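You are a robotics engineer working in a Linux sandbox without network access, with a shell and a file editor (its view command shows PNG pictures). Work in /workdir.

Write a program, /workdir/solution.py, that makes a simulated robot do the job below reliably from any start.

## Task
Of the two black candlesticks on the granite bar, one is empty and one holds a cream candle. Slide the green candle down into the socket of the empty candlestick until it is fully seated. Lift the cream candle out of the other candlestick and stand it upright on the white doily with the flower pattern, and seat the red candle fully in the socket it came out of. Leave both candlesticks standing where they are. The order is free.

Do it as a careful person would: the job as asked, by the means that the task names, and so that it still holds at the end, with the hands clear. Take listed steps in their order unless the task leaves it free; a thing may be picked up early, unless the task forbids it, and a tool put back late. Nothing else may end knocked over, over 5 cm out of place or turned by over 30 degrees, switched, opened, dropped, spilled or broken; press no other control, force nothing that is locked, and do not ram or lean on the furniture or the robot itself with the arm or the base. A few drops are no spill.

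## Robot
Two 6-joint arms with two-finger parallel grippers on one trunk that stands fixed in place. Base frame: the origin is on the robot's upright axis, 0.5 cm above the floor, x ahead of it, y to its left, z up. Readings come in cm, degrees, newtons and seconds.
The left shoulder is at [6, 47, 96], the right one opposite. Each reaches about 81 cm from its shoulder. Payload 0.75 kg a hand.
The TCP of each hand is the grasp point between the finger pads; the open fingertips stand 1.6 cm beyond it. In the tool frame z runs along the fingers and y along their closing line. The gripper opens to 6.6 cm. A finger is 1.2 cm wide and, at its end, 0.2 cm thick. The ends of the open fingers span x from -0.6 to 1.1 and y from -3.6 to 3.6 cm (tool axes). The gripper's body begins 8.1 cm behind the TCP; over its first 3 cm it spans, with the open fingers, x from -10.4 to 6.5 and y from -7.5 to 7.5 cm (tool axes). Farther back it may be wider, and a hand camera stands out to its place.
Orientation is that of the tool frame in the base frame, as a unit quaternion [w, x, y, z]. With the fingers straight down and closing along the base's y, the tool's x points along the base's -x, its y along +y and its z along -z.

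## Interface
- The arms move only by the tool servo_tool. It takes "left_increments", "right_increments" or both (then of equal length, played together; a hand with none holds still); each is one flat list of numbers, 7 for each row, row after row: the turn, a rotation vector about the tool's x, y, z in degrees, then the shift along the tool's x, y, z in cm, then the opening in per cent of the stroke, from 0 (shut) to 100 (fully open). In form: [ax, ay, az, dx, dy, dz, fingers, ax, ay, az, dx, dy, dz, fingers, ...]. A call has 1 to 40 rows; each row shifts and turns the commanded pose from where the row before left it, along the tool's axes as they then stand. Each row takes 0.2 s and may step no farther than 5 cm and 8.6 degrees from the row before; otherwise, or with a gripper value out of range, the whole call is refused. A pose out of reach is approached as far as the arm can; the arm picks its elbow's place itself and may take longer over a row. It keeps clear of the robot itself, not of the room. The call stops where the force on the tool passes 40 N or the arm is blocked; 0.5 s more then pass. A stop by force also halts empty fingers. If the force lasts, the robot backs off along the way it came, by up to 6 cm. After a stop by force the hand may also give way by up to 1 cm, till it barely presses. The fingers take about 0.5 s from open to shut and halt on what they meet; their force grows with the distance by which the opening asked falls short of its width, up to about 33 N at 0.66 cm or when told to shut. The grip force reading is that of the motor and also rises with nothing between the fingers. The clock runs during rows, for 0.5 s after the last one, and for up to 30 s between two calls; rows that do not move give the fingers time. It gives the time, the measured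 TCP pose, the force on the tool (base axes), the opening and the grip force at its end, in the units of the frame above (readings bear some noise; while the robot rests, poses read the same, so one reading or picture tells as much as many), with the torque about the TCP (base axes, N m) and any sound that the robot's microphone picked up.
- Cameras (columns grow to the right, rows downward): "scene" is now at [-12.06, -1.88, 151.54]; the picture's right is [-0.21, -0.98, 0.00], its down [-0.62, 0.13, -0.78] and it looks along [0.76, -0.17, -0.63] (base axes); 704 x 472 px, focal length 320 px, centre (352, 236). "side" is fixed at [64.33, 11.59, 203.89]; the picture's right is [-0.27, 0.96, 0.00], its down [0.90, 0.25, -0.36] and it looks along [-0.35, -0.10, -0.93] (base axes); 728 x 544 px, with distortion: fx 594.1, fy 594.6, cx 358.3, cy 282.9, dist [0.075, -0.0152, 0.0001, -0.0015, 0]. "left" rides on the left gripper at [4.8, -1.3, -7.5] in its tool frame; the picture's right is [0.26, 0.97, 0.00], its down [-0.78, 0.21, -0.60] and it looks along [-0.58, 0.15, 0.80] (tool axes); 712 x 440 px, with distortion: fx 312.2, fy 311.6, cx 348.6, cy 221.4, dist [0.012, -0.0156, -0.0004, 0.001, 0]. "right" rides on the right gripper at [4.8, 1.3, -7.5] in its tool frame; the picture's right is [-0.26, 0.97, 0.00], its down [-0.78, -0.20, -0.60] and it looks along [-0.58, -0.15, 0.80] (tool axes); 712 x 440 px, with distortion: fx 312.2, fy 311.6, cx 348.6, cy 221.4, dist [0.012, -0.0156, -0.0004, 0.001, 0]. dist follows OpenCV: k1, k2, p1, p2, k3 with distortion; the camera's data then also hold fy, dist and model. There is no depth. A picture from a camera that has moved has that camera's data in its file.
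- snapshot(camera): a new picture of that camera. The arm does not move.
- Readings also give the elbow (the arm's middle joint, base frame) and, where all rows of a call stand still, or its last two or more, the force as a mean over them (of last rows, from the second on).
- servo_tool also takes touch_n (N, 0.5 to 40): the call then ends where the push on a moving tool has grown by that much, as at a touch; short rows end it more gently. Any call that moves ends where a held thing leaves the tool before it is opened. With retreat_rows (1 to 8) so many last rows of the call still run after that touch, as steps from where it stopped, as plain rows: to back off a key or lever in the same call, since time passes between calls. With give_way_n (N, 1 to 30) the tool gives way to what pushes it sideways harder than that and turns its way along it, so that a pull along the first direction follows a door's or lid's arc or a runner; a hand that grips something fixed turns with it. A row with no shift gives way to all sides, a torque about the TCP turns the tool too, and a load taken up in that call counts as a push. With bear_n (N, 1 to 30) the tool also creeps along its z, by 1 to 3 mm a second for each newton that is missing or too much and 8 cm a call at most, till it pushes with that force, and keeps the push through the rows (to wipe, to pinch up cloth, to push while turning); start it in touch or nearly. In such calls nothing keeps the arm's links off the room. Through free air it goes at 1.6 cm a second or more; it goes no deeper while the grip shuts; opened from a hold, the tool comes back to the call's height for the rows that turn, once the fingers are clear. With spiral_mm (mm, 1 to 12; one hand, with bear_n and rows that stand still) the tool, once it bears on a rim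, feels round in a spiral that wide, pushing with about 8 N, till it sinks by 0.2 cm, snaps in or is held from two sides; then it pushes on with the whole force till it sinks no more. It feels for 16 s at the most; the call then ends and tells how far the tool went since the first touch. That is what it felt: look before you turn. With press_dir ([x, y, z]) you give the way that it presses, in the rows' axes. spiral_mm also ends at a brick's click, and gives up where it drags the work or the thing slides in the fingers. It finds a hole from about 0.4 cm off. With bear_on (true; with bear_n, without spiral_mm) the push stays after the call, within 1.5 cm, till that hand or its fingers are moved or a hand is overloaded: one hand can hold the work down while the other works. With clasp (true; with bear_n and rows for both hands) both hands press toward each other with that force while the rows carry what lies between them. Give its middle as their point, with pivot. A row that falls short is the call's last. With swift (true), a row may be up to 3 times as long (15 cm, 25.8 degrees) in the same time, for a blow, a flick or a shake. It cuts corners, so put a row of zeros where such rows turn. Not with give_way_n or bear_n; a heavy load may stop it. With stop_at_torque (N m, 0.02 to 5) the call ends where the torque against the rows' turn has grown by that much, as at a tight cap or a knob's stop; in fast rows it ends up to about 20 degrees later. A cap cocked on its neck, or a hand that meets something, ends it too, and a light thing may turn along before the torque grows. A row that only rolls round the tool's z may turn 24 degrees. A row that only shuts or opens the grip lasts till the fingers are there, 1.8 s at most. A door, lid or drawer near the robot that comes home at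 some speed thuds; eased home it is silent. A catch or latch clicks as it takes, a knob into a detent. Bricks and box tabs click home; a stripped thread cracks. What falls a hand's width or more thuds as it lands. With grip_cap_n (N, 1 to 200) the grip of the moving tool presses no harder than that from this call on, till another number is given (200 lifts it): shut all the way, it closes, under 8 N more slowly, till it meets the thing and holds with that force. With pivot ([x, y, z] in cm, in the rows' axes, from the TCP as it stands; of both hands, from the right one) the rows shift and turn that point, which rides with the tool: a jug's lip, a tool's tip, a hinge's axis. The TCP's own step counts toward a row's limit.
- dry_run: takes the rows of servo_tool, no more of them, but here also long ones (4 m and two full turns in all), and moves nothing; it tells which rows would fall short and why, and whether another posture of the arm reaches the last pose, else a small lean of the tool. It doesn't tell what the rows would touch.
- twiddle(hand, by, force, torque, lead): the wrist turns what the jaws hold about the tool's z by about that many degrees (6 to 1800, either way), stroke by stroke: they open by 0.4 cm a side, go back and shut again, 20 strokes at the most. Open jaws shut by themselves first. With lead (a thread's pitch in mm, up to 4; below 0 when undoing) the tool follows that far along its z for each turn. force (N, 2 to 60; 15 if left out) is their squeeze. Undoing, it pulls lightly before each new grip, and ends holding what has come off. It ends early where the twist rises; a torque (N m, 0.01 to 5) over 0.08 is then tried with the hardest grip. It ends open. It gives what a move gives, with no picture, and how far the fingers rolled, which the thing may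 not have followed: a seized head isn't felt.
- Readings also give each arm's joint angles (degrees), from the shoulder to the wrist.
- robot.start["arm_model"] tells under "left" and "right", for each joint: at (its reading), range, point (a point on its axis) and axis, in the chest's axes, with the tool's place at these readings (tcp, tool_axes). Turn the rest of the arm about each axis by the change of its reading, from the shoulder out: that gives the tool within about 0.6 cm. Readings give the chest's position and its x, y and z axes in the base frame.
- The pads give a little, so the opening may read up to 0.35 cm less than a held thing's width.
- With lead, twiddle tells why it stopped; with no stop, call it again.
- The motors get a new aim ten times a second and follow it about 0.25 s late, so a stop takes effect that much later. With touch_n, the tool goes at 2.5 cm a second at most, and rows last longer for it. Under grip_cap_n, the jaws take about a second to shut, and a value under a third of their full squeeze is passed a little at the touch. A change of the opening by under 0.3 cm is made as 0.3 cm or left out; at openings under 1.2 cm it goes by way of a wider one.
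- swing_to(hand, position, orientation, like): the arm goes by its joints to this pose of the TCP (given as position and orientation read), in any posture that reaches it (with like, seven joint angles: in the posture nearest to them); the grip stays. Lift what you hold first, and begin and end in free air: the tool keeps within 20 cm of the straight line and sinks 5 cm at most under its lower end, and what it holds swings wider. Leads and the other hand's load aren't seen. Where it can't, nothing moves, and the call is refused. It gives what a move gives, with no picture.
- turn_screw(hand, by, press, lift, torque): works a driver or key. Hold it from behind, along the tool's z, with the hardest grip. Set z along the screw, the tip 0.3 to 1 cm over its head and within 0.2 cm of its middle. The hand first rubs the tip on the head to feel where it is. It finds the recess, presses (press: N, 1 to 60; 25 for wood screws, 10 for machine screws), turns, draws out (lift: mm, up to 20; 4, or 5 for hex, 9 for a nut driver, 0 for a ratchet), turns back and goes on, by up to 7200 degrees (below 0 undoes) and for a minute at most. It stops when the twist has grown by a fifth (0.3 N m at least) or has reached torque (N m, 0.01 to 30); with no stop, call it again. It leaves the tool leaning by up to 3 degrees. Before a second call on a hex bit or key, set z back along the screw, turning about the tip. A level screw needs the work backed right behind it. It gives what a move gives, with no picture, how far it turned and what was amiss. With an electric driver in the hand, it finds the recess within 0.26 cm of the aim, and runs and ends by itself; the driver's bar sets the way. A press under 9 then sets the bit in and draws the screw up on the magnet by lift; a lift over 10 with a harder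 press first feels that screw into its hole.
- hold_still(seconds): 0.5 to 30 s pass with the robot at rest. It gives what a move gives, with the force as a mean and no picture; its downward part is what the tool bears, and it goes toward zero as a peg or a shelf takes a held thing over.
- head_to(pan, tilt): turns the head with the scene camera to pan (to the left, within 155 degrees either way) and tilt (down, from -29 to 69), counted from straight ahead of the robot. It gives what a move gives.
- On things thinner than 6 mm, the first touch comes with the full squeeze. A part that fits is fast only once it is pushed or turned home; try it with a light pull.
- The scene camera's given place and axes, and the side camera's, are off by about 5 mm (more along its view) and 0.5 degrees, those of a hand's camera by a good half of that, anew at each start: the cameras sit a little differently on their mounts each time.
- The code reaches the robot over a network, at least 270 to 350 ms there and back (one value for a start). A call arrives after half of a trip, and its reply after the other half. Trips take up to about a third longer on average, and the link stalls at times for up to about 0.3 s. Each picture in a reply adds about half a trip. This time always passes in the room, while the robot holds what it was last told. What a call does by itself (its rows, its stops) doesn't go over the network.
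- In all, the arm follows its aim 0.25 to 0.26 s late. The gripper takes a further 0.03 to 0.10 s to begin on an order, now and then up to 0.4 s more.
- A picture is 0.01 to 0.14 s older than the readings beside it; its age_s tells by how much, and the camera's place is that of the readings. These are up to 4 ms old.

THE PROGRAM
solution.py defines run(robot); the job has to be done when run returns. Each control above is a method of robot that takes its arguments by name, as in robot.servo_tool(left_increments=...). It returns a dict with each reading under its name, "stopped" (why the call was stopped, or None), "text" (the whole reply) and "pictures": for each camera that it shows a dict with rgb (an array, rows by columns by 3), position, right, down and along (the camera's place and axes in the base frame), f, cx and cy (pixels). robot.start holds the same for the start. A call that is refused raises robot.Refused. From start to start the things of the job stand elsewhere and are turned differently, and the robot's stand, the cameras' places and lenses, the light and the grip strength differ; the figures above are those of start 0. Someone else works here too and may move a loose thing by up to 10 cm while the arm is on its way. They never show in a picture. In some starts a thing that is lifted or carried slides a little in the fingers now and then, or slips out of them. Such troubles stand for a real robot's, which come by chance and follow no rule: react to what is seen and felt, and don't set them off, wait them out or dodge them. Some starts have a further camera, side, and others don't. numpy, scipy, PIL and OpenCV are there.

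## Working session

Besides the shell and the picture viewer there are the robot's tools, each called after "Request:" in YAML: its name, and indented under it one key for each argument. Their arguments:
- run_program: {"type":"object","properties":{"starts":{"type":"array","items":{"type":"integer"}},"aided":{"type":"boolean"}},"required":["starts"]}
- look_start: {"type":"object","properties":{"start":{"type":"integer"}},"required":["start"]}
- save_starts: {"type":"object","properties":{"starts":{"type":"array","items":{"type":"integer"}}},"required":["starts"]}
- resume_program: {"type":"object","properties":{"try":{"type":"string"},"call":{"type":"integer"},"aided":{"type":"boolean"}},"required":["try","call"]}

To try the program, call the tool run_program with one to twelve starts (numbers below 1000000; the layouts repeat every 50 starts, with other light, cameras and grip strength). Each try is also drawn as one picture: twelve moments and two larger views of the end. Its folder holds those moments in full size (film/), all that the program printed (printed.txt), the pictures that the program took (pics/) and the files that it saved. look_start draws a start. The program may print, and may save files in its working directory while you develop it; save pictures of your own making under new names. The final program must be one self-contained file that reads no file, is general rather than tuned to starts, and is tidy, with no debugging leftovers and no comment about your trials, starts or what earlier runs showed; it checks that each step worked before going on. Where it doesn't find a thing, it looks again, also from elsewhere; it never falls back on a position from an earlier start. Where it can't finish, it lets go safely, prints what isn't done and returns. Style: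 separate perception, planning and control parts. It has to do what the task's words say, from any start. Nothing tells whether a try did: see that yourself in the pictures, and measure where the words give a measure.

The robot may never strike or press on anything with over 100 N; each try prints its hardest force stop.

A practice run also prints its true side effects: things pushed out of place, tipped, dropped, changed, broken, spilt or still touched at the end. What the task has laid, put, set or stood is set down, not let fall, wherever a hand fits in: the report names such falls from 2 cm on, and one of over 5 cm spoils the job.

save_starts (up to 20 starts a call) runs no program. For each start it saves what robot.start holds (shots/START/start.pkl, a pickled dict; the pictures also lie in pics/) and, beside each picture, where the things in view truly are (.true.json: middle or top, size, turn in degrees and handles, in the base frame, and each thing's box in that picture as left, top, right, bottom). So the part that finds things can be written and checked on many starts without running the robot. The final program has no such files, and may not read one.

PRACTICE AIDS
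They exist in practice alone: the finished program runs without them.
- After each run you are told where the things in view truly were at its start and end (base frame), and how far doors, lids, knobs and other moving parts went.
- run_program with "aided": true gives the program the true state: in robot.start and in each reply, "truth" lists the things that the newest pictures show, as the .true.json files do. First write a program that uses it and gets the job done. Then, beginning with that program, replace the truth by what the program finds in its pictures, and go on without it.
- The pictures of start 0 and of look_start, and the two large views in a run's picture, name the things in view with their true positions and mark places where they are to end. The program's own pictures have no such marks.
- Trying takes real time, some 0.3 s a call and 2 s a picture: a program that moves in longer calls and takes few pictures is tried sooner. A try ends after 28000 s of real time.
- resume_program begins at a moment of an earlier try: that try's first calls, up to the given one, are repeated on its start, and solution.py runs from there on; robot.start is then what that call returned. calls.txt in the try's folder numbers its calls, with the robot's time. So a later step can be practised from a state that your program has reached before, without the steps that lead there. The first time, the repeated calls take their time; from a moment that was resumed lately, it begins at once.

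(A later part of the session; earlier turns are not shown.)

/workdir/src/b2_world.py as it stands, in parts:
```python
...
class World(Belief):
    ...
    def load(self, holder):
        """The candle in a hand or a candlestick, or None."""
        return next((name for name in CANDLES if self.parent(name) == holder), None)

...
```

View /workdir/dev/end_a.png

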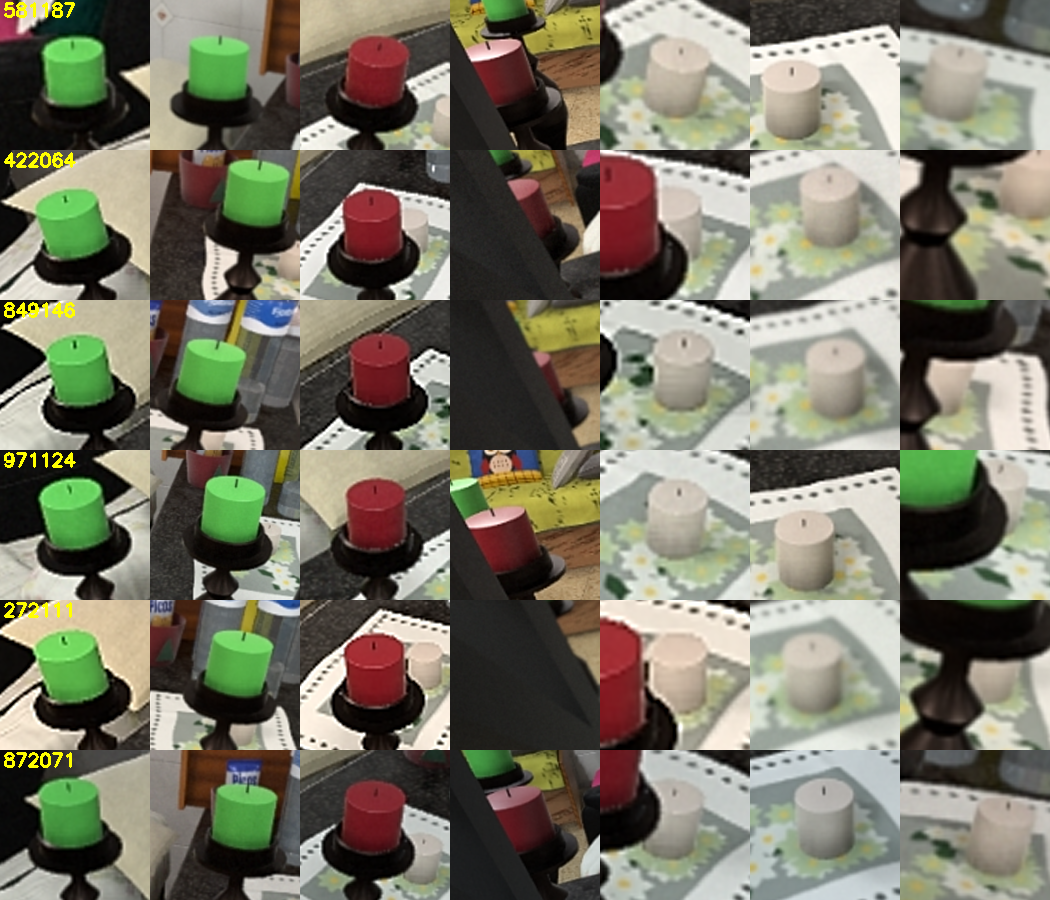

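View /workdir/dev/end_b.png

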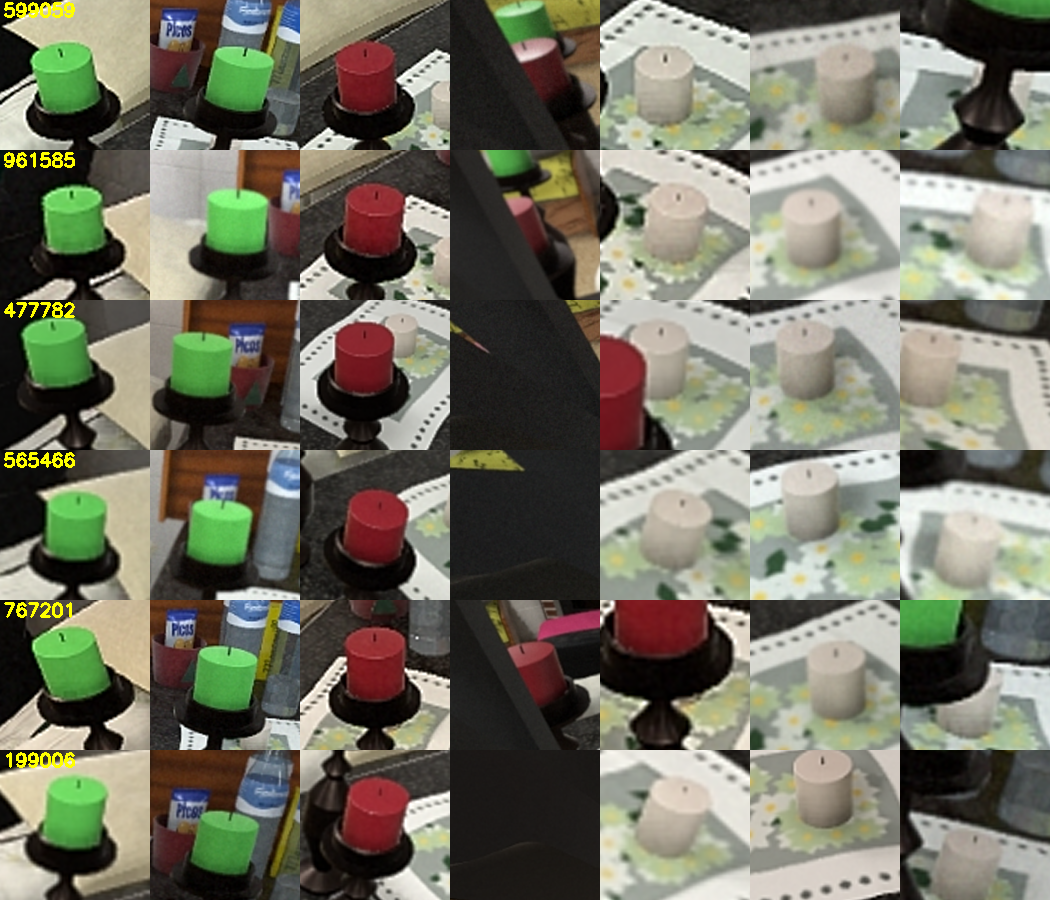

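Request:
run_program:
  starts: [679901,269017,208698,622155,464452,615795,420625,751304,392062,357983,453278,479568]

```text
start 679901: the program ran to its end; ended at 178 s after 98 calls; force stops 0; side effects: none; picture: runs/035_start679901/film.png
truly, at the start (base frame, cm): votive candle middle [49.5, 58.1, 90.7], turned 124.0 degrees; candlestick socket top [51.3, 75.1, 113.1], turned 4.0 degrees; votive candle middle [44.5, 48.4, 115.9], turned -39.0 degrees; lace doily middle [71.2, 42.2, 88.0], its own corners [[46.7, 41.8, 88.0], [78.0, 20.0, 88.1], [94.7, 42.3, 88.0], [63.4, 64.1, 88.0]], 100% lying open; votive candle middle [56.8, 39.7, 90.8], turned -39.0 degrees; candlestick socket top [44.5, 48.4, 113.1], turned -39.0 degrees; calendar magnet middle [44.5, -37.3, 119.2], turned -129.0 degrees; candlestick middle [44.5, 48.4, 101.3], turned -39.0 degrees; wooden lid middle [46.9, -63.4, 97.9], turned -39.0 degrees; salt crock middle [46.9, -63.4, 92.7], turned -39.0 degrees; candlestick middle [51.3, 75.1, 101.3], turned 4.0 degrees; flower magnet middle [58.6, -19.8, 118.0], turned -129.0 degrees
truly, at the end (base frame, cm): votive candle middle [51.2, 75.1, 115.9], turned -164.0 degrees; candlestick socket top [51.3, 75.1, 113.1], turned 4.0 degrees; votive candle middle [72.5, 37.9, 90.8], turned -8.0 degrees; lace doily middle [71.2, 42.2, 88.0], its own corners [[46.7, 41.8, 88.0], [78.0, 20.0, 88.1], [94.7, 42.3, 88.0], [63.4, 64.1, 88.0]], 100% lying open; votive candle middle [44.4, 48.3, 115.9], turned -93.0 degrees; candlestick socket top [44.5, 48.4, 113.1], turned -39.0 degrees; calendar magnet middle [44.5, -37.3, 119.2], turned -129.0 degrees; wooden lid middle [46.9, -63.4, 97.9], turned -39.0 degrees;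 salt crock middle [46.9, -63.4, 92.7], turned -39.0 degrees; candlestick middle [44.5, 48.4, 101.3], turned -39.0 degrees; flower magnet middle [58.6, -19.8, 118.0], turned -129.0 degrees; candlestick middle [51.3, 75.1, 101.3], turned 4.0 degrees
Done: the green and red candles are seated and the cream one stands on the doily.

start 269017: the program ran to its end; ended at 211 s after 115 calls; force stops 0; side effects: none; picture: runs/035_start269017/film.png
truly, at the start (base frame, cm): votive candle middle [43.3, 4.2, 89.8], turned -114.0 degrees; candlestick socket top [54.7, -3.2, 112.2], turned -51.0 degrees; votive candle middle [43.5, -8.9, 115.0], turned -137.0 degrees; lace doily middle [66.2, -25.5, 87.1], its own corners [[42.2, -20.7, 87.1], [68.1, -48.7, 87.2], [89.2, -30.5, 87.1], [63.2, -2.5, 87.1]], 100% lying open; votive candle middle [51.6, -24.9, 89.9], turned -51.0 degrees; candlestick socket top [43.5, -8.9, 112.2], turned -137.0 degrees; village magnet middle [59.3, -68.4, 122.6], turned -141.0 degrees; village magnet middle [53.0, -73.5, 127.4], turned -141.0 degrees; flower magnet middle [40.6, -83.4, 117.1], turned -141.0 degrees; flower magnet middle [40.8, -83.3, 122.9], turned -141.0 degrees; village magnet middle [58.1, -69.2, 131.8], turned -141.0 degrees; round magnet middle [46.7, -78.4, 132.9], turned -141.0 degrees; village magnet middle [52.3, -74.1, 134.5], turned -141.0 degrees; flower magnet middle [40.6, -83.5, 131.9], turned -141.0 degrees; round magnet middle [34.8, -87.8, 123.5], turned -141.0 degrees; candlestick middle [43.5, -8.9, 100.4], turned -137.0 degrees
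truly, at the end (base frame, cm): votive candle middle [54.6, -3.2, 115.0], turned -44.0 degrees; candlestick socket top [54.7, -3.2, 112.2], turned -51.0 degrees; votive candle middle [66.2, -25.2, 89.9], turned -115.0 degrees; lace doily middle [66.2, -25.5, 87.1], its own corners [[42.2, -20.7, 87.1], [68.1, -48.7, 87.2], [89.2, -30.5, 87.1], [63.2, -2.5, 87.1]], 100% lying open; votive candle middle [43.3, -8.9, 115.0], turned -51.0 degrees; candlestick socket top [43.5, -8.9, 112.2], turned -137.0 degrees; village magnet middle [53.0, -73.5, 127.4], turned -141.0 degrees; village magnet middle [58.1, -69.2, 131.8], turned -141.0 degrees; village magnet middle [59.3, -68.4, 122.6], turned -141.0 degrees; round magnet middle [46.7, -78.3, 122.3], turned -141.0 degrees; souvenir magnet middle [52.2, -74.1, 117.8], turned -141.0 degrees; village magnet middle [59.8, -67.8, 138.4], turned -141.0 degrees; flower magnet middle [40.8, -83.3, 122.9], turned -141.0 degrees; flower magnet middle [40.6, -83.5, 131.9], turned -141.0 degrees; flower magnet middle [40.6, -83.4, 117.1], turned -141.0 degrees
Done: the green and red candles are seated and the cream one stands on the doily.

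start 208698: the program ran to its end; ended at 202 s after 104 calls; force stops 0; side effects: none; picture: runs/035_start208698/film.png
truly, at the start (base frame, cm): votive candle middle [39.6, 11.1, 89.7], turned 167.0 degrees; candlestick socket top [49.8, 17.1, 112.1], turned -176.0 degrees; votive candle middle [35.0, -0.1, 114.9], turned -149.0 degrees; lace doily middle [65.1, -13.2, 87.0], its own corners [[40.7, -11.4, 87.0], [69.9, -36.0, 87.1], [88.6, -15.3, 87.0], [59.4, 9.3, 87.0]], 100% lying open; votive candle middle [50.6, -14.3, 89.8], turned -44.0 degrees; candlestick socket top [35.0, -0.1, 112.1], turned -149.0 degrees; flower magnet middle [46.9, -73.8, 117.0], turned -134.0 degrees; souvenir magnet middle [57.2, -63.1, 117.7], turned -134.0 degrees; village magnet middle [57.9, -62.4, 127.3], turned -134.0 degrees; village magnet middle [63.6, -56.6, 122.5], turned -134.0 degrees; village magnet middle [62.5, -57.5, 131.7], turned -134.0 degrees; candlestick middle [49.8, 17.1, 100.2], turned -176.0 degrees; freezer door middle [49.0, -75.9, 138.6], turned to 0.0 degrees (shut 0.0, open 110.0); village magnet middle [64.0, -56.0, 138.3], turned -134.0 degrees
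truly, at the end (base frame, cm): votive candle middle [49.7, 17.2, 114.9], turned 161.0 degrees; candlestick socket top [49.8, 17.1, 112.1], turned -176.0 degrees; votive candle middle [67.0, -15.8, 89.8], turned -177.0 degrees; lace doily middle [65.1, -13.2, 87.0], its own corners [[40.7, -11.4, 87.0], [69.9, -36.0, 87.1], [88.6, -15.3, 87.0], [59.4, 9.3, 87.0]], 100% lying open; votive candle middle [35.0, -0.2, 114.9], turned -45.0 degrees; candlestick socket top [35.0, -0.1, 112.1], turned -149.0 degrees; village magnet middle [57.9, -62.4, 127.3], turned -134.0 degrees; village magnet middle [57.3, -63.1, 134.4], turned -134.0 degrees; souvenir magnet middle [57.2, -63.1, 117.7], turned -134.0 degrees; candlestick middle [49.8, 17.1, 100.3], turned -176.0 degrees; village magnet middle [62.5, -57.5, 131.7], turned -134.0 degrees; village magnet middle [63.6, -56.6, 122.5], turned -134.0 degrees; village magnet middle [64.0, -56.0, 138.3], turned -134.0 degrees; flower magnet middle [56.7, -63.5, 144.7], turned -134.0 degrees; village magnet middle [53.1, -67.3, 144.6], turned -134.0 degrees
truly, parts that move: freezer door turns from 0 (shut) to 110 (open) degrees: 0 at the start, 0 to 0 on the way, 0 at the end
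Done: the green and red candles are seated and the cream one stands on the doily.

start 622155: the program ran to its end; ended at 214 s after 109 calls; force stops 0; side effects: none; picture: runs/035_start622155/film.png
truly, at the start (base frame, cm): votive candle middle [33.7, -1.4, 90.0], turned -145.0 degrees; candlestick socket top [47.3, 10.7, 112.4], turned 126.0 degrees; votive candle middle [41.4, -7.3, 115.2], turned -39.0 degrees; lace doily middle [68.1, -13.3, 87.3], its own corners [[43.6, -13.8, 87.3], [75.0, -35.5, 87.4], [91.6, -13.1, 87.3], [60.2, 8.5, 87.3]], 100% lying open; votive candle middle [53.8, -15.8, 90.1], turned -39.0 degrees; candlestick socket top [41.4, -7.3, 112.4], turned -39.0 degrees; round magnet middle [60.6, -69.0, 122.5], turned -129.0 degrees; flower magnet middle [55.8, -75.4, 117.3], turned -129.0 degrees; souvenir magnet middle [65.0, -63.8, 118.0], turned -129.0 degrees; village magnet middle [65.7, -63.0, 127.6], turned -129.0 degrees; round magnet middle [60.5, -69.1, 133.1], turned -129.0 degrees; flower magnet middle [55.7, -75.4, 132.1], turned -129.0 degrees; village magnet middle [70.7, -56.7, 122.8], turned -129.0 degrees; village magnet middle [65.1, -63.7, 134.7], turned -129.0 degrees; candlestick middle [47.3, 10.7, 100.5], turned 126.0 degrees; round magnet middle [47.2, -85.8, 124.5], turned -129.0 degrees
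truly, at the end (base frame, cm): votive candle middle [47.3, 10.8, 115.2], turned -151.0 degrees; candlestick socket top [47.3, 10.7, 112.4], turned 126.0 degrees; votive candle middle [69.8, -17.9, 90.1], turned -35.0 degrees; lace doily middle [68.1, -13.3, 87.3], its own corners [[43.6, -13.8, 87.3], [75.0, -35.5, 87.4], [91.6, -13.1, 87.3], [60.2, 8.5, 87.3]], 100% lying open; votive candle middle [41.4, -7.4, 115.2], turned -51.0 degrees; candlestick socket top [41.4, -7.3, 112.4], turned -39.0 degrees; candlestick middle [41.4, -7.3, 100.6], turned -39.0 degrees; candlestick middle [47.3, 10.7, 100.6], turned 126.0 degrees; round magnet middle [60.6, -69.0, 122.5], turned -129.0 degrees; village magnet middle [65.7, -63.0, 127.6], turned -129.0 degrees; round magnet middle [60.5, -69.1, 133.1], turned -129.0 degrees
Done: the green and red candles are seated and the cream one stands on the doily.

start 464452: the program ran to its end; ended at 200 s after 108 calls; force stops 0; side effects: none; picture: runs/035_start464452/film.png
truly, at the start (base frame, cm): votive candle middle [38.1, 6.1, 90.7], turned 50.0 degrees; candlestick socket top [50.8, 15.9, 113.1], turned 109.0 degrees; votive candle middle [36.8, -9.4, 115.9], turned -41.0 degrees; lace doily middle [63.3, -16.6, 88.0], its own corners [[38.7, -16.0, 88.0], [69.2, -39.1, 88.1], [86.8, -17.4, 88.0], [56.3, 5.6, 88.0]], 100% lying open; votive candle middle [48.8, -18.5, 90.8], turned -41.0 degrees; candlestick socket top [36.8, -9.4, 113.1], turned -41.0 degrees; souvenir magnet middle [58.0, -66.9, 118.7], turned -131.0 degrees; flower magnet middle [48.2, -78.0, 118.0], turned -131.0 degrees; village magnet middle [58.6, -66.1, 128.3], turned -131.0 degrees; village magnet middle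 [64.0, -60.0, 123.5], turned -131.0 degrees; village magnet middle [58.0, -66.8, 135.4], turned -131.0 degrees; village magnet middle [62.9, -61.0, 132.7], turned -131.0 degrees; candlestick middle [50.8, 15.9, 101.2], turned 109.0 degrees; candlestick middle [36.8, -9.4, 101.2], turned -41.0 degrees; village magnet middle [64.3, -59.3, 139.3], turned -131.0 degrees
truly, at the end (base frame, cm): votive candle middle [50.7, 15.9, 115.9], turned 45.0 degrees; candlestick socket top [50.8, 15.9, 113.1], turned 109.0 degrees; votive candle middle [63.1, -17.9, 90.8], turned -53.0 degrees; lace doily middle [63.3, -16.6, 88.0], its own corners [[38.8, -16.0, 88.0], [69.2, -39.1, 88.1], [86.8, -17.4, 88.0], [56.3, 5.6, 88.0]], 100% lying open; votive candle middle [36.8, -9.5, 115.9], turned -53.0 degrees; candlestick socket top [36.8, -9.4, 113.1], turned -41.0 degrees; candlestick middle [36.8, -9.4, 101.3], turned -41.0 degrees; candlestick middle [50.8, 15.9, 101.3], turned 109.0 degrees; village magnet middle [58.6, -66.1, 128.3], turned -131.0 degrees; souvenir magnet middle [58.0, -66.9, 118.7], turned -131.0 degrees; village magnet middle [62.9, -61.0, 132.7], turned -131.0 degrees; village magnet middle [58.0, -66.8, 135.4], turned -131.0 degrees; village magnet middle [64.0, -60.0, 123.5], turned -131.0 degrees; village magnet middle [64.3, -59.3, 139.3], turned -131.0 degrees
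Done: the green and red candles are seated and the cream one stands on the doily.

start 615795: the program ran to its end; ended at 1154 s after 438 calls; force stops 0; side effects: candle is still touched; picture: runs/035_start615795/film.png
truly, at the start (base frame, cm): votive candle middle [25.4, -0.7, 90.2], turned -52.0 degrees; candlestick socket top [37.7, 4.6, 112.6], turned -32.0 degrees; votive candle middle [29.8, -10.1, 115.4], turned -77.0 degrees; lace doily middle [60.5, -22.1, 87.5], its own corners [[36.5, -17.3, 87.5], [62.4, -45.3, 87.6], [83.5, -27.1, 87.5], [57.6, 0.9, 87.5]], 100% lying open; votive candle middle [45.9, -21.4, 90.3], turned -51.0 degrees; candlestick socket top [29.8, -10.1, 112.6], turned -77.0 degrees; souvenir magnet middle [46.5, -70.7, 118.2], turned -141.0 degrees; village magnet middle [53.6, -65.0, 123.0], turned -141.0 degrees; round magnet middle [41.0, -74.8, 122.7], turned -141.0 degrees; flower magnet middle [34.9, -80.0, 117.5], turned -141.0 degrees; village magnet middle [52.4, -65.7, 132.2], turned -141.0 degrees; flower magnet middle [35.1, -79.8, 123.3], turned -141.0 degrees; flower magnet middle [34.8, -80.0, 132.3], turned -141.0 degrees; village magnet middle [54.1, -64.4, 138.8], turned -141.0 degrees; lid middle [69.1, -46.4, 121.3], turned -91.0 degrees; candlestick middle [29.8, -10.1, 100.8], turned -77.0 degrees
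truly, at the end (base frame, cm): votive candle middle [16.3, 1.1, 86.0], turned -83.0 degrees; candlestick socket top [37.7, 4.6, 112.6], turned -32.0 degrees; votive candle middle [60.8, -21.5, 90.3], turned -68.0 degrees; lace doily middle [60.5, -22.1, 87.5], its own corners [[36.5, -17.3, 87.5], [62.4, -45.3, 87.6], [83.5, -27.1, 87.5], [57.6, 0.9, 87.5]], 100% lying open; votive candle middle [29.9, -10.2, 115.4], turned -39.0 degrees; candlestick socket top [29.8, -10.1, 112.6], turned -77.0 degrees; village magnet middle [53.6, -65.0, 123.0], turned -141.0 degrees; village magnet middle [52.4, -65.7, 132.2], turned -141.0 degrees; souvenir magnet middle [46.5, -70.7, 118.2], turned -141.0 degrees; round magnet middle [41.0, -74.8, 122.7], turned -141.0 degrees; village magnet middle [54.1, -64.4, 138.8], turned -141.0 degrees; candlestick middle [29.8, -10.1, 100.8], turned -77.0 degrees; flower magnet middle [35.1, -79.8, 123.3], turned -141.0 degrees; flower magnet middle [52.1, -66.2, 146.5], turned -141.0 degrees; lid middle [69.1, -46.4, 121.3], turned -91.0 degrees; flower magnet middle [34.8, -80.0, 132.3], turned -141.0 degrees
Setback: the green candle isn't as planned for
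Setback: stopped in row 10 (left hand): the held thing left the tool; the commanded pose is now the measured one
Setback: the green candle isn't as planned for
Setback: green: not seen where it should be
Setback: the green candle isn't as planned for
Setback: green: not seen where it should be
Setback: the green candle isn't as planned for
Setback: green: not seen where it should be
Setback: the green candle isn't as planned for
Setback: green: not seen where it should be
Setback: the red candle stops short of the socket's bottom
Setback: the red candle stops short of the socket's bottom
Setback: green: not seen where it should be
Setback: green: not seen where it should be
Setback: green: not seen where it should be
Setback: green: not seen where it should be
Setback: green: not seen where it should be
Setback: green: not seen where it should be
Setback: green: not seen where it should be
Setback: green: not seen where it should be
Setback: green: not seen where it should be
Setback: green: not seen where it should be
Setback: green: not seen where it should be
Setback: green: not seen where it should be
Setback: green: not seen where it should be
Setback: green: not seen where it should be
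Setback: green: not seen where it should be
Setback: green: not seen where it should be
Setback: green: not seen where it should be
Setback: green: not seen where it should be
Setback: green: not seen where it should be
Setback: green: not seen where it should be
Not done: the green candle isn't in its place

start 420625: the program ran to its end; ended at 209 s after 111 calls; force stops 0; side effects: none; picture: runs/035_start420625/film.png
truly, at the start (base frame, cm): votive candle middle [31.1, 7.1, 89.5], turned -12.0 degrees; candlestick socket top [50.6, 23.0, 111.9], turned 44.0 degrees; votive candle middle [43.0, 1.3, 114.7], turned 47.0 degrees; lace doily middle [67.2, -11.3, 86.8], its own corners [[42.8, -9.8, 86.8], [72.2, -34.0, 86.9], [90.7, -13.1, 86.8], [61.2, 11.1, 86.8]], 100% lying open; votive candle middle [52.7, -12.6, 89.5], turned -44.0 degrees; candlestick socket top [43.0, 1.3, 111.9], turned 47.0 degrees; round magnet middle [55.0, -66.2, 122.0], turned -134.0 degrees; souvenir magnet middle [59.8, -61.4, 117.5], turned -134.0 degrees; village magnet middle [60.6, -60.6, 127.1], turned -134.0 degrees; candlestick middle [50.6, 23.0, 100.0], turned 44.0 degrees; village magnet middle [66.1, -54.8, 122.3], turned -134.0 degrees; village magnet middle [59.9, -61.3, 134.2], turned -134.0 degrees; village magnet middle [65.1, -55.6, 131.5], turned -134.0 degrees; freezer door middle [51.8, -74.2, 138.4], turned to 0.0 degrees (shut 0.0, open 110.0); village magnet middle [66.5, -54.1, 138.1], turned -134.0 degrees
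truly, at the end (base frame, cm): votive candle middle [50.6, 23.2, 114.7], turned -26.0 degrees; candlestick socket top [50.6, 23.0, 111.9], turned 44.0 degrees; votive candle middle [68.6, -17.1, 89.5], turned 43.0 degrees; lace doily middle [67.2, -11.3, 86.8], its own corners [[42.8, -9.8, 86.8], [72.2, -34.0, 86.9], [90.7, -13.1, 86.8], [61.2, 11.1, 86.8]], 100% lying open; votive candle middle [42.9, 1.3, 114.7], turned -50.0 degrees; candlestick socket top [43.0, 1.3, 111.9], turned 47.0 degrees; round magnet middle [55.0, -66.2, 122.0], turned -134.0 degrees; candlestick middle [50.6, 23.0, 100.0], turned 44.0 degrees; village magnet middle [60.6, -60.6, 127.1], turned -134.0 degrees; village magnet middle [59.9, -61.3, 134.2], turned -134.0 degrees; souvenir magnet middle [59.8, -61.4, 117.5], turned -134.0 degrees; flower magnet middle [49.6, -72.1, 116.8], turned -134.0 degrees; village magnet middle [65.1, -55.6, 131.5], turned -134.0 degrees; village magnet middle [66.1, -54.8, 122.3], turned -134.0 degrees; village magnet middle [66.5, -54.1, 138.1], turned -134.0 degrees; freezer door middle [51.8, -74.2, 138.4], turned to 0.0 degrees (shut 0.0, open 110.0)
truly, parts that move: freezer door turns from 0 (shut) to 110 (open) degrees: 0 at the start, 0 to 0 on the way, 0 at the end
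Setback: the green candle isn't as planned for
Done: the green and red candles are seated and the cream one stands on the doily.

start 751304: the program ran to its end; ended at 198 s after 105 calls; force stops 0; side effects: none; picture: runs/035_start751304/film.png
truly, at the start (base frame, cm): votive candle middle [34.4, 0.7, 89.6], turned -140.0 degrees; candlestick socket top [48.4, 4.9, 112.0], turned -93.0 degrees; votive candle middle [35.8, -9.7, 114.8], turned 31.0 degrees; lace doily middle [64.2, -21.3, 86.9], its own corners [[40.1, -16.5, 86.9], [66.0, -44.5, 87.0], [87.2, -26.3, 86.9], [61.3, 1.7, 86.9]], 100% lying open; votive candle middle [49.6, -20.6, 89.7], turned -51.0 degrees; candlestick socket top [35.8, -9.7, 112.0], turned 31.0 degrees; souvenir magnet middle [50.1, -69.9, 117.7], turned -141.0 degrees; village magnet middle [57.2, -64.2, 122.4], turned -141.0 degrees; flower magnet middle [38.5, -79.2, 116.9], turned -141.0 degrees; flower magnet middle [38.7, -79.0, 122.8], turned -141.0 degrees; round magnet middle [44.5, -74.1, 132.8], turned -141.0 degrees; village magnet middle [56.0, -65.0, 131.6], turned -141.0 degrees; village magnet middle [50.1, -69.9, 134.3], turned -141.0 degrees; flower magnet middle [38.4, -79.2, 131.7], turned -141.0 degrees; village magnet middle [57.7, -63.6, 138.2], turned -141.0 degrees; candlestick middle [35.8, -9.7, 100.2], turned 31.0 degrees
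truly, at the end (base frame, cm): votive candle middle [48.4, 5.0, 114.8], turned -107.0 degrees; candlestick socket top [48.4, 4.9, 112.0], turned -93.0 degrees; votive candle middle [64.0, -21.3, 89.7], turned 13.0 degrees; lace doily middle [64.2, -21.3, 86.9], its own corners [[40.1, -16.5, 86.9], [66.0, -44.5, 87.0], [87.2, -26.3, 86.9], [61.3, 1.7, 86.9]], 100% lying open; votive candle middle [35.7, -9.8, 114.8], turned -51.0 degrees; candlestick socket top [35.8, -9.7, 112.0], turned 31.0 degrees; village magnet middle [56.0, -65.0, 131.6], turned -141.0 degrees; round magnet middle [44.6, -74.0, 122.1], turned -141.0 degrees; village magnet middle [50.1, -69.9, 134.3], turned -141.0 degrees; souvenir magnet middle [50.1, -69.9, 117.7], turned -141.0 degrees; village magnet middle [57.2, -64.2, 122.4], turned -141.0 degrees; round magnet middle [44.5, -74.1, 132.8], turned -141.0 degrees; village magnet middle [57.7, -63.6, 138.2], turned -141.0 degrees; flower magnet middle [38.7, -79.0, 122.8], turned -141.0 degrees; flower magnet middle [38.4, -79.2, 131.7], turned -141.0 degrees; flower magnet middle [38.5, -79.2, 116.9], turned -141.0 degrees
Done: the green and red candles are seated and the cream one stands on the doily.

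start 392062: the program ran to its end; ended at 201 s after 106 calls; force stops 0; side effects: none; picture: runs/035_start392062/film.png
truly, at the start (base frame, cm): votive candle middle [38.7, 3.7, 88.8], turned -40.0 degrees; candlestick socket top [46.8, 10.5, 111.2], turned -32.0 degrees; votive candle middle [36.7, -8.3, 114.0], turned 46.0 degrees; lace doily middle [67.0, -17.0, 86.1], its own corners [[42.6, -15.6, 86.2], [72.2, -39.7, 86.2], [90.5, -18.7, 86.2], [60.9, 5.4, 86.2]], 100% lying open; votive candle middle [52.5, -18.4, 88.9], turned -43.0 degrees; candlestick socket top [36.7, -8.3, 111.2], turned 46.0 degrees; souvenir magnet middle [60.0, -67.1, 116.9], turned -133.0 degrees; flower magnet middle [49.8, -77.9, 116.1], turned -133.0 degrees; village magnet middle [60.7, -66.4, 126.4], turned -133.0 degrees; round magnet middle [55.1, -72.1, 132.0], turned -133.0 degrees; village magnet middle [66.2, -60.5, 121.6], turned -133.0 degrees; flower magnet middle [49.7, -78.0, 131.0], turned -133.0 degrees; village magnet middle [60.0, -67.1, 133.5], turned -133.0 degrees; village magnet middle [65.2, -61.4, 130.8], turned -133.0 degrees; candlestick middle [36.7, -8.3, 99.4], turned 46.0 degrees; candlestick middle [46.8, 10.5, 99.4], turned -32.0 degrees
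truly, at the end (base frame, cm): votive candle middle [46.8, 10.5, 114.0], turned -64.0 degrees; candlestick socket top [46.8, 10.5, 111.2], turned -32.0 degrees; votive candle middle [71.0, -20.5, 88.9], turned 25.0 degrees; lace doily middle [67.0, -17.0, 86.1], its own corners [[42.6, -15.6, 86.2], [72.2, -39.7, 86.2], [90.5, -18.7, 86.2], [60.9, 5.4, 86.2]], 100% lying open; votive candle middle [36.7, -8.3, 114.0], turned -43.0 degrees; candlestick socket top [36.7, -8.3, 111.2], turned 46.0 degrees; village magnet middle [60.7, -66.4, 126.4], turned -133.0 degrees; round magnet middle [55.1, -72.1, 132.0], turned -133.0 degrees; village magnet middle [60.0, -67.1, 133.5], turned -133.0 degrees; souvenir magnet middle [60.0, -67.1, 116.9], turned -133.0 degrees; village magnet middle [65.2, -61.4, 130.8], turned -133.0 degrees; village magnet middle [66.2, -60.5, 121.6], turned -133.0 degrees; candlestick middle [46.8, 10.5, 99.4], turned -32.0 degrees; candlestick middle [36.7, -8.3, 99.4], turned 46.0 degrees; flower magnet middle [49.8, -77.9, 116.1], turned -133.0 degrees
Done: the green and red candles are seated and the cream one stands on the doily.

start 357983: the program ran to its end; ended at 205 s after 109 calls; force stops 0; side effects: none; picture: runs/035_start357983/film.png
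truly, at the start (base frame, cm): votive candle middle [30.4, -6.4, 89.7], turned 10.0 degrees; candlestick socket top [51.7, 11.4, 112.1], turned 174.0 degrees; votive candle middle [40.8, -9.5, 114.9], turned -42.0 degrees; lace doily middle [67.1, -17.0, 87.0], its own corners [[42.6, -16.2, 87.0], [72.8, -39.6, 87.1], [90.6, -18.2, 87.0], [60.5, 5.2, 87.0]], 100% lying open; votive candle middle [52.6, -18.8, 89.8], turned -42.0 degrees; candlestick socket top [40.8, -9.5, 112.1], turned -42.0 degrees; souvenir magnet middle [61.2, -67.3, 117.7], turned -132.0 degrees; village magnet middle [67.3, -60.5, 122.5], turned -132.0 degrees; village magnet middle [66.2, -61.4, 131.7], turned -132.0 degrees; candlestick middle [40.8, -9.5, 100.3], turned -42.0 degrees
truly, at the end (base frame, cm): votive candle middle [51.6, 11.5, 114.9], turned 18.0 degrees; candlestick socket top [51.7, 11.4, 112.1], turned 174.0 degrees; votive candle middle [70.2, -19.1, 89.8], turned -60.0 degrees; lace doily middle [67.1, -17.0, 87.0], its own corners [[42.6, -16.2, 87.0], [72.8, -39.6, 87.1], [90.6, -18.2, 87.0], [60.5, 5.2, 87.0]], 100% lying open; votive candle middle [40.8, -9.6, 114.9], turned -48.0 degrees; candlestick socket top [40.8, -9.5, 112.1], turned -42.0 degrees; candlestick middle [40.8, -9.5, 100.3], turned -42.0 degrees; souvenir magnet middle [61.2, -67.3, 117.7], turned -132.0 degrees; village magnet middle [66.2, -61.4, 131.7], turned -132.0 degrees; village magnet middle [67.3, -60.5, 122.5], turned -132.0 degrees
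Done: the green and red candles are seated and the cream one stands on the doily.

start 453278: the program ran to its end; ended at 194 s after 103 calls; force stops 0; side effects: none; picture: runs/035_start453278/film.png
truly, at the start (base frame, cm): votive candle middle [40.7, 10.4, 89.1], turned 121.0 degrees; candlestick socket top [54.8, 19.3, 111.5], turned 27.0 degrees; votive candle middle [32.8, 2.9, 114.3], turned -111.0 degrees; lace doily middle [66.8, -11.8, 86.4], its own corners [[42.3, -12.1, 86.4], [73.5, -34.1, 86.5], [90.3, -11.9, 86.4], [59.2, 10.1, 86.4]], 100% lying open; votive candle middle [52.4, -14.2, 89.2], turned -39.0 degrees; candlestick socket top [32.8, 2.9, 111.5], turned -111.0 degrees; round magnet middle [58.6, -67.5, 121.6], turned -129.0 degrees; flower magnet middle [53.7, -73.8, 116.4], turned -129.0 degrees; souvenir magnet middle [63.1, -62.3, 117.1], turned -129.0 degrees; village magnet middle [63.8, -61.5, 126.7], turned -129.0 degrees; round magnet middle [58.5, -67.5, 132.2], turned -129.0 degrees; flower magnet middle [53.6, -73.8, 131.2], turned -129.0 degrees; village magnet middle [68.9, -55.2, 121.9], turned -129.0 degrees; village magnet middle [63.2, -62.2, 133.8], turned -129.0 degrees; candlestick middle [54.8, 19.3, 99.6], turned 27.0 degrees; village magnet middle [67.9, -56.2, 131.1], turned -129.0 degrees
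truly, at the end (base frame, cm): votive candle middle [54.8, 19.4, 114.3], turned 176.0 degrees; candlestick socket top [54.8, 19.3, 111.5], turned 27.0 degrees; votive candle middle [69.7, -16.3, 89.2], turned -143.0 degrees; lace doily middle [66.8, -11.8, 86.4], its own corners [[42.3, -12.1, 86.4], [73.5, -34.1, 86.5], [90.3, -11.9, 86.4], [59.2, 10.1, 86.4]], 100% lying open; votive candle middle [32.8, 2.8, 114.3], turned 8.0 degrees; candlestick socket top [32.8, 2.9, 111.5], turned -111.0 degrees; round magnet middle [58.6, -67.5, 121.6], turned -129.0 degrees; round magnet middle [58.5, -67.5, 132.2], turned -129.0 degrees; village magnet middle [63.8, -61.5, 126.7], turned -129.0 degrees; village magnet middle [63.2, -62.2, 133.8], turned -129.0 degrees; souvenir magnet middle [63.1, -62.3, 117.1], turned -129.0 degrees; candlestick middle [54.8, 19.3, 99.7], turned 27.0 degrees; village magnet middle [67.9, -56.2, 131.1], turned -129.0 degrees; village magnet middle [68.9, -55.2, 121.9], turned -129.0 degrees; flower magnet middle [53.7, -73.8, 116.4], turned -129.0 degrees
Done: the green and red candles are seated and the cream one stands on the doily.

start 479568: the program ran to its end; ended at 213 s after 112 calls; force stops 0; side effects: none; picture: runs/035_start479568/film.png
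truly, at the start (base frame, cm): votive candle middle [43.1, 12.5, 89.5], turned -42.0 degrees; candlestick socket top [58.6, 14.1, 111.9], turned -54.0 degrees; votive candle middle [36.2, -6.1, 114.7], turned 121.0 degrees; lace doily middle [65.7, -19.7, 86.8], its own corners [[41.5, -16.2, 86.8], [68.8, -42.8, 86.9], [88.9, -23.5, 86.8], [61.6, 3.1, 86.8]], 100% lying open; votive candle middle [51.1, -19.8, 89.6], turned -48.0 degrees; candlestick socket top [36.2, -6.1, 111.9], turned 121.0 degrees; flower magnet middle [43.2, -78.9, 116.8], turned -138.0 degrees; village magnet middle [61.1, -62.9, 122.3], turned -138.0 degrees; freezer door middle [45.2, -81.2, 138.5], turned to 0.0 degrees (shut 0.0, open 110.0); candlestick middle [36.2, -6.1, 100.1], turned 121.0 degrees
truly, at the end (base frame, cm): votive candle middle [58.6, 14.3, 114.7], turned -66.0 degrees; candlestick socket top [58.6, 14.1, 111.9], turned -54.0 degrees; votive candle middle [66.3, -19.5, 89.6], turned 108.0 degrees; lace doily middle [65.7, -19.7, 86.8], its own corners [[41.5, -16.2, 86.8], [68.8, -42.8, 86.9], [88.9, -23.5, 86.8], [61.6, 3.1, 86.8]], 100% lying open; votive candle middle [36.0, -6.2, 114.7], turned -48.0 degrees; candlestick socket top [36.2, -6.1, 111.9], turned 121.0 degrees; village magnet middle [59.9, -63.7, 131.5], turned -138.0 degrees; village magnet middle [61.1, -62.9, 122.3], turned -138.0 degrees; village magnet middle [61.5, -62.3, 138.1], turned -138.0 degrees; candlestick middle [36.2, -6.1, 100.1], turned 121.0 degrees; flower magnet middle [59.7, -64.2, 145.8], turned -138.0 degrees
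truly, parts that move: freezer door turns from 0 (shut) to 110 (open) degrees: 0 at the start, 0 to 0 on the way, 0 at the end
Setback: the green candle isn't as planned for
Done: the green and red candles are seated and the cream one stands on the doily.
```

```bash
cd /workdir && for s in 849146 971124 961585 199006; do echo == $s; grep -n -i -B4 "left the tool" runs/034_start$s/calls.txt | cut -c1-170; done; head -5 runs/034_start199006/calls.txt | cut -c1-200
```

```text
== 849146
== 971124
== 961585
== 199006
1 0.2 s snapshot
2 0.8 s snapshot
3 9.6 s servo_tool
4 14.7 s servo_tool
5 15.1 s snapshot
```

View /workdir/runs/035_start615795/film.png

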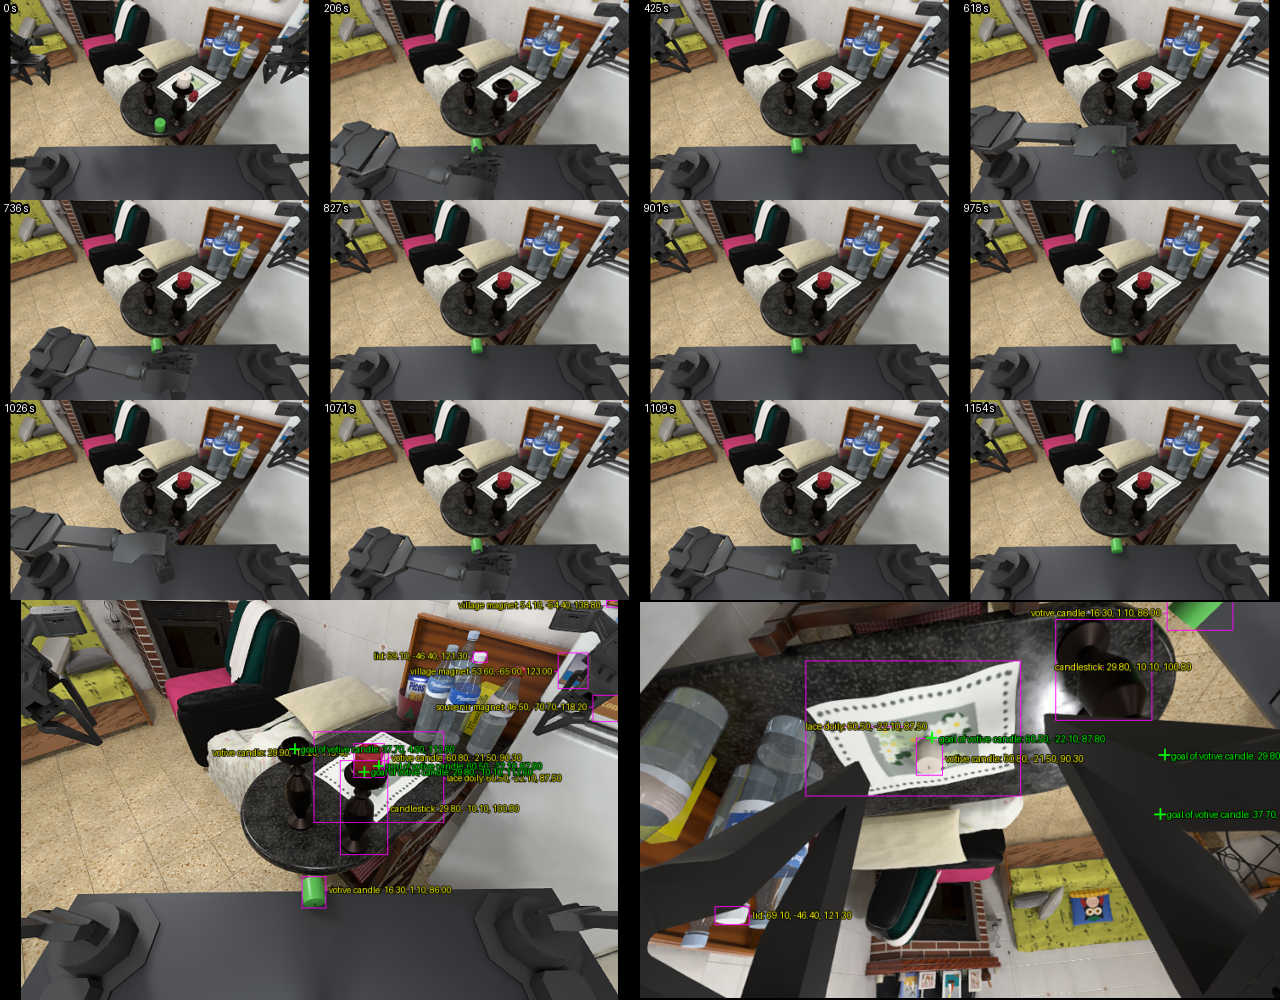

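```bash
cd /workdir && head -70 runs/035_start615795/calls.txt | tr '\n' ';' | cut -c1-2500; echo; ls runs/035_start615795/pics | grep png | head -50 | tr '\n' ' '; ls runs/035_start615795 runs/035_start615795/film
```

```text
1 0.2 s snapshot;2 0.8 s snapshot;3 10.0 s servo_tool;4 14.4 s servo_tool;5 14.7 s snapshot;6 15.2 s snapshot;7 19.5 s servo_tool;8 19.9 s snapshot;9 22.7 s servo_tool;10 23.0 s snapshot;11 24.9 s servo_tool;12 27.5 s servo_tool;13 27.9 s snapshot;14 29.7 s servo_tool;15 31.3 s servo_tool;16 32.8 s servo_tool;17 34.6 s servo_tool;18 36.7 s servo_tool;19 37.0 s snapshot;20 44.9 s servo_tool;21 45.2 s snapshot;22 45.8 s snapshot;23 47.9 s servo_tool;24 49.8 s servo_tool;25 50.2 s snapshot;26 52.9 s servo_tool;27 54.3 s servo_tool;28 55.8 s servo_tool;29 57.3 s servo_tool;30 58.7 s servo_tool;31 59.8 s servo_tool;32 61.9 s servo_tool;33 65.3 s servo_tool;34 65.7 s snapshot;35 72.6 s servo_tool;36 77.7 s servo_tool;37 78.0 s snapshot;38 78.6 s snapshot;39 83.0 s servo_tool;40 83.4 s snapshot;41 86.2 s servo_tool;42 86.5 s snapshot;43 91.1 s servo_tool;44 91.4 s snapshot;45 94.1 s servo_tool;46 94.4 s snapshot;47 96.4 s servo_tool;48 99.0 s servo_tool;49 99.4 s snapshot;50 102.1 s servo_tool;51 103.6 s servo_tool;52 105.4 s servo_tool;53 107.5 s servo_tool;54 107.8 s snapshot;55 112.2 s servo_tool;56 114.0 s servo_tool;57 120.5 s servo_tool;58 120.8 s snapshot;59 121.3 s snapshot;60 121.9 s snapshot;61 129.1 s snapshot;62 129.6 s snapshot;63 135.4 s servo_tool;64 135.7 s snapshot;65 136.2 s snapshot;66 136.8 s snapshot;67 151.3 s servo_tool;68 151.6 s snapshot;69 152.1 s snapshot;70 158.7 s servo_tool;

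000_left.png 000_right.png 000_scene.png 000_side.png 001_scene.png 002_side.png 006_right.png 007_scene.png 009_right.png 012_right.png 015_right.png 023_right.png 026_right.png 027_scene.png 030_right.png 042_right.png 047_left.png 048_scene.png 050_left.png 053_left.png 055_left.png 058_left.png 062_left.png 068_left.png 074_left.png 075_scene.png 076_side.png 077_scene.png 078_side.png 080_right.png 081_scene.png 082_side.png 085_left.png 086_scene.png 088_left.png 091_left.png 092_scene.png 093_side.png 097_right.png 098_scene.png 099_side.png 102_left.png 103_scene.png 105_left.png 108_left.png 109_scene.png 110_side.png 114_right.png 115_scene.png 116_side.png runs/035_start615795:
calls.txt
film
film.png
pics
printed.txt
solution.py

runs/035_start615795/film:
00_0s.png
01_206s.png
02_425s.png
03_618s.png
04_736s.png
05_827s.png
06_901s.png
07_975s.png
08_1026s.png
09_1071s.png
10_1109s.png
11_1154s.png
```

```bash
cd /workdir && python3 - <<'E'
import cv2,json,numpy as np
d='runs/035_start615795/pics/'
ims=[]
for n in ['001_scene','027_scene','042_right','048_scene','053_left','058_left','068_left','075_scene','076_side']:
    im=cv2.imread(d+n+'.png'); c=json.load(open(d+n+'.json')); c=c.get('camera',c) if isinstance(c.get('camera'),dict) else c
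    print(n,np.round(c['position'],1),np.round(c['along'],2))
    if 'left' in n or 'right' in n: im=im[::-1,::-1].copy()
    im=cv2.resize(im,(480,310)); cv2.putText(im,n,(4,18),0,0.6,(0,255,255),2); ims.append(im)
cv2.imwrite('dev/m.png',np.vstack([np.hstack(ims[i:i+3]) for i in (0,3,6)]))
E
```

```text
001_scene [-12.6  -0.2 150.3] [ 0.67 -0.01 -0.74]
027_scene [-12.5  -0.2 150.3] [ 0.67 -0.01 -0.74]
042_right [ 53.3 -33.6 101.6] [ 0.56  0.8  -0.21]
048_scene [-12.6  -0.2 150.3] [ 0.67 -0.01 -0.74]
053_left [16.   6.3 96.7] [ 0.84 -0.51 -0.19]
058_left [19.6  2.  94.3] [ 0.99 -0.13  0.02]
068_left [23.3  0.8 95.8] [ 0.99 -0.12  0.01]
075_scene [-12.6  -0.2 150.3] [ 0.67 -0.01 -0.74]
076_side [ 45.1 -18.  205.8] [-0.2   0.11 -0.97]
```

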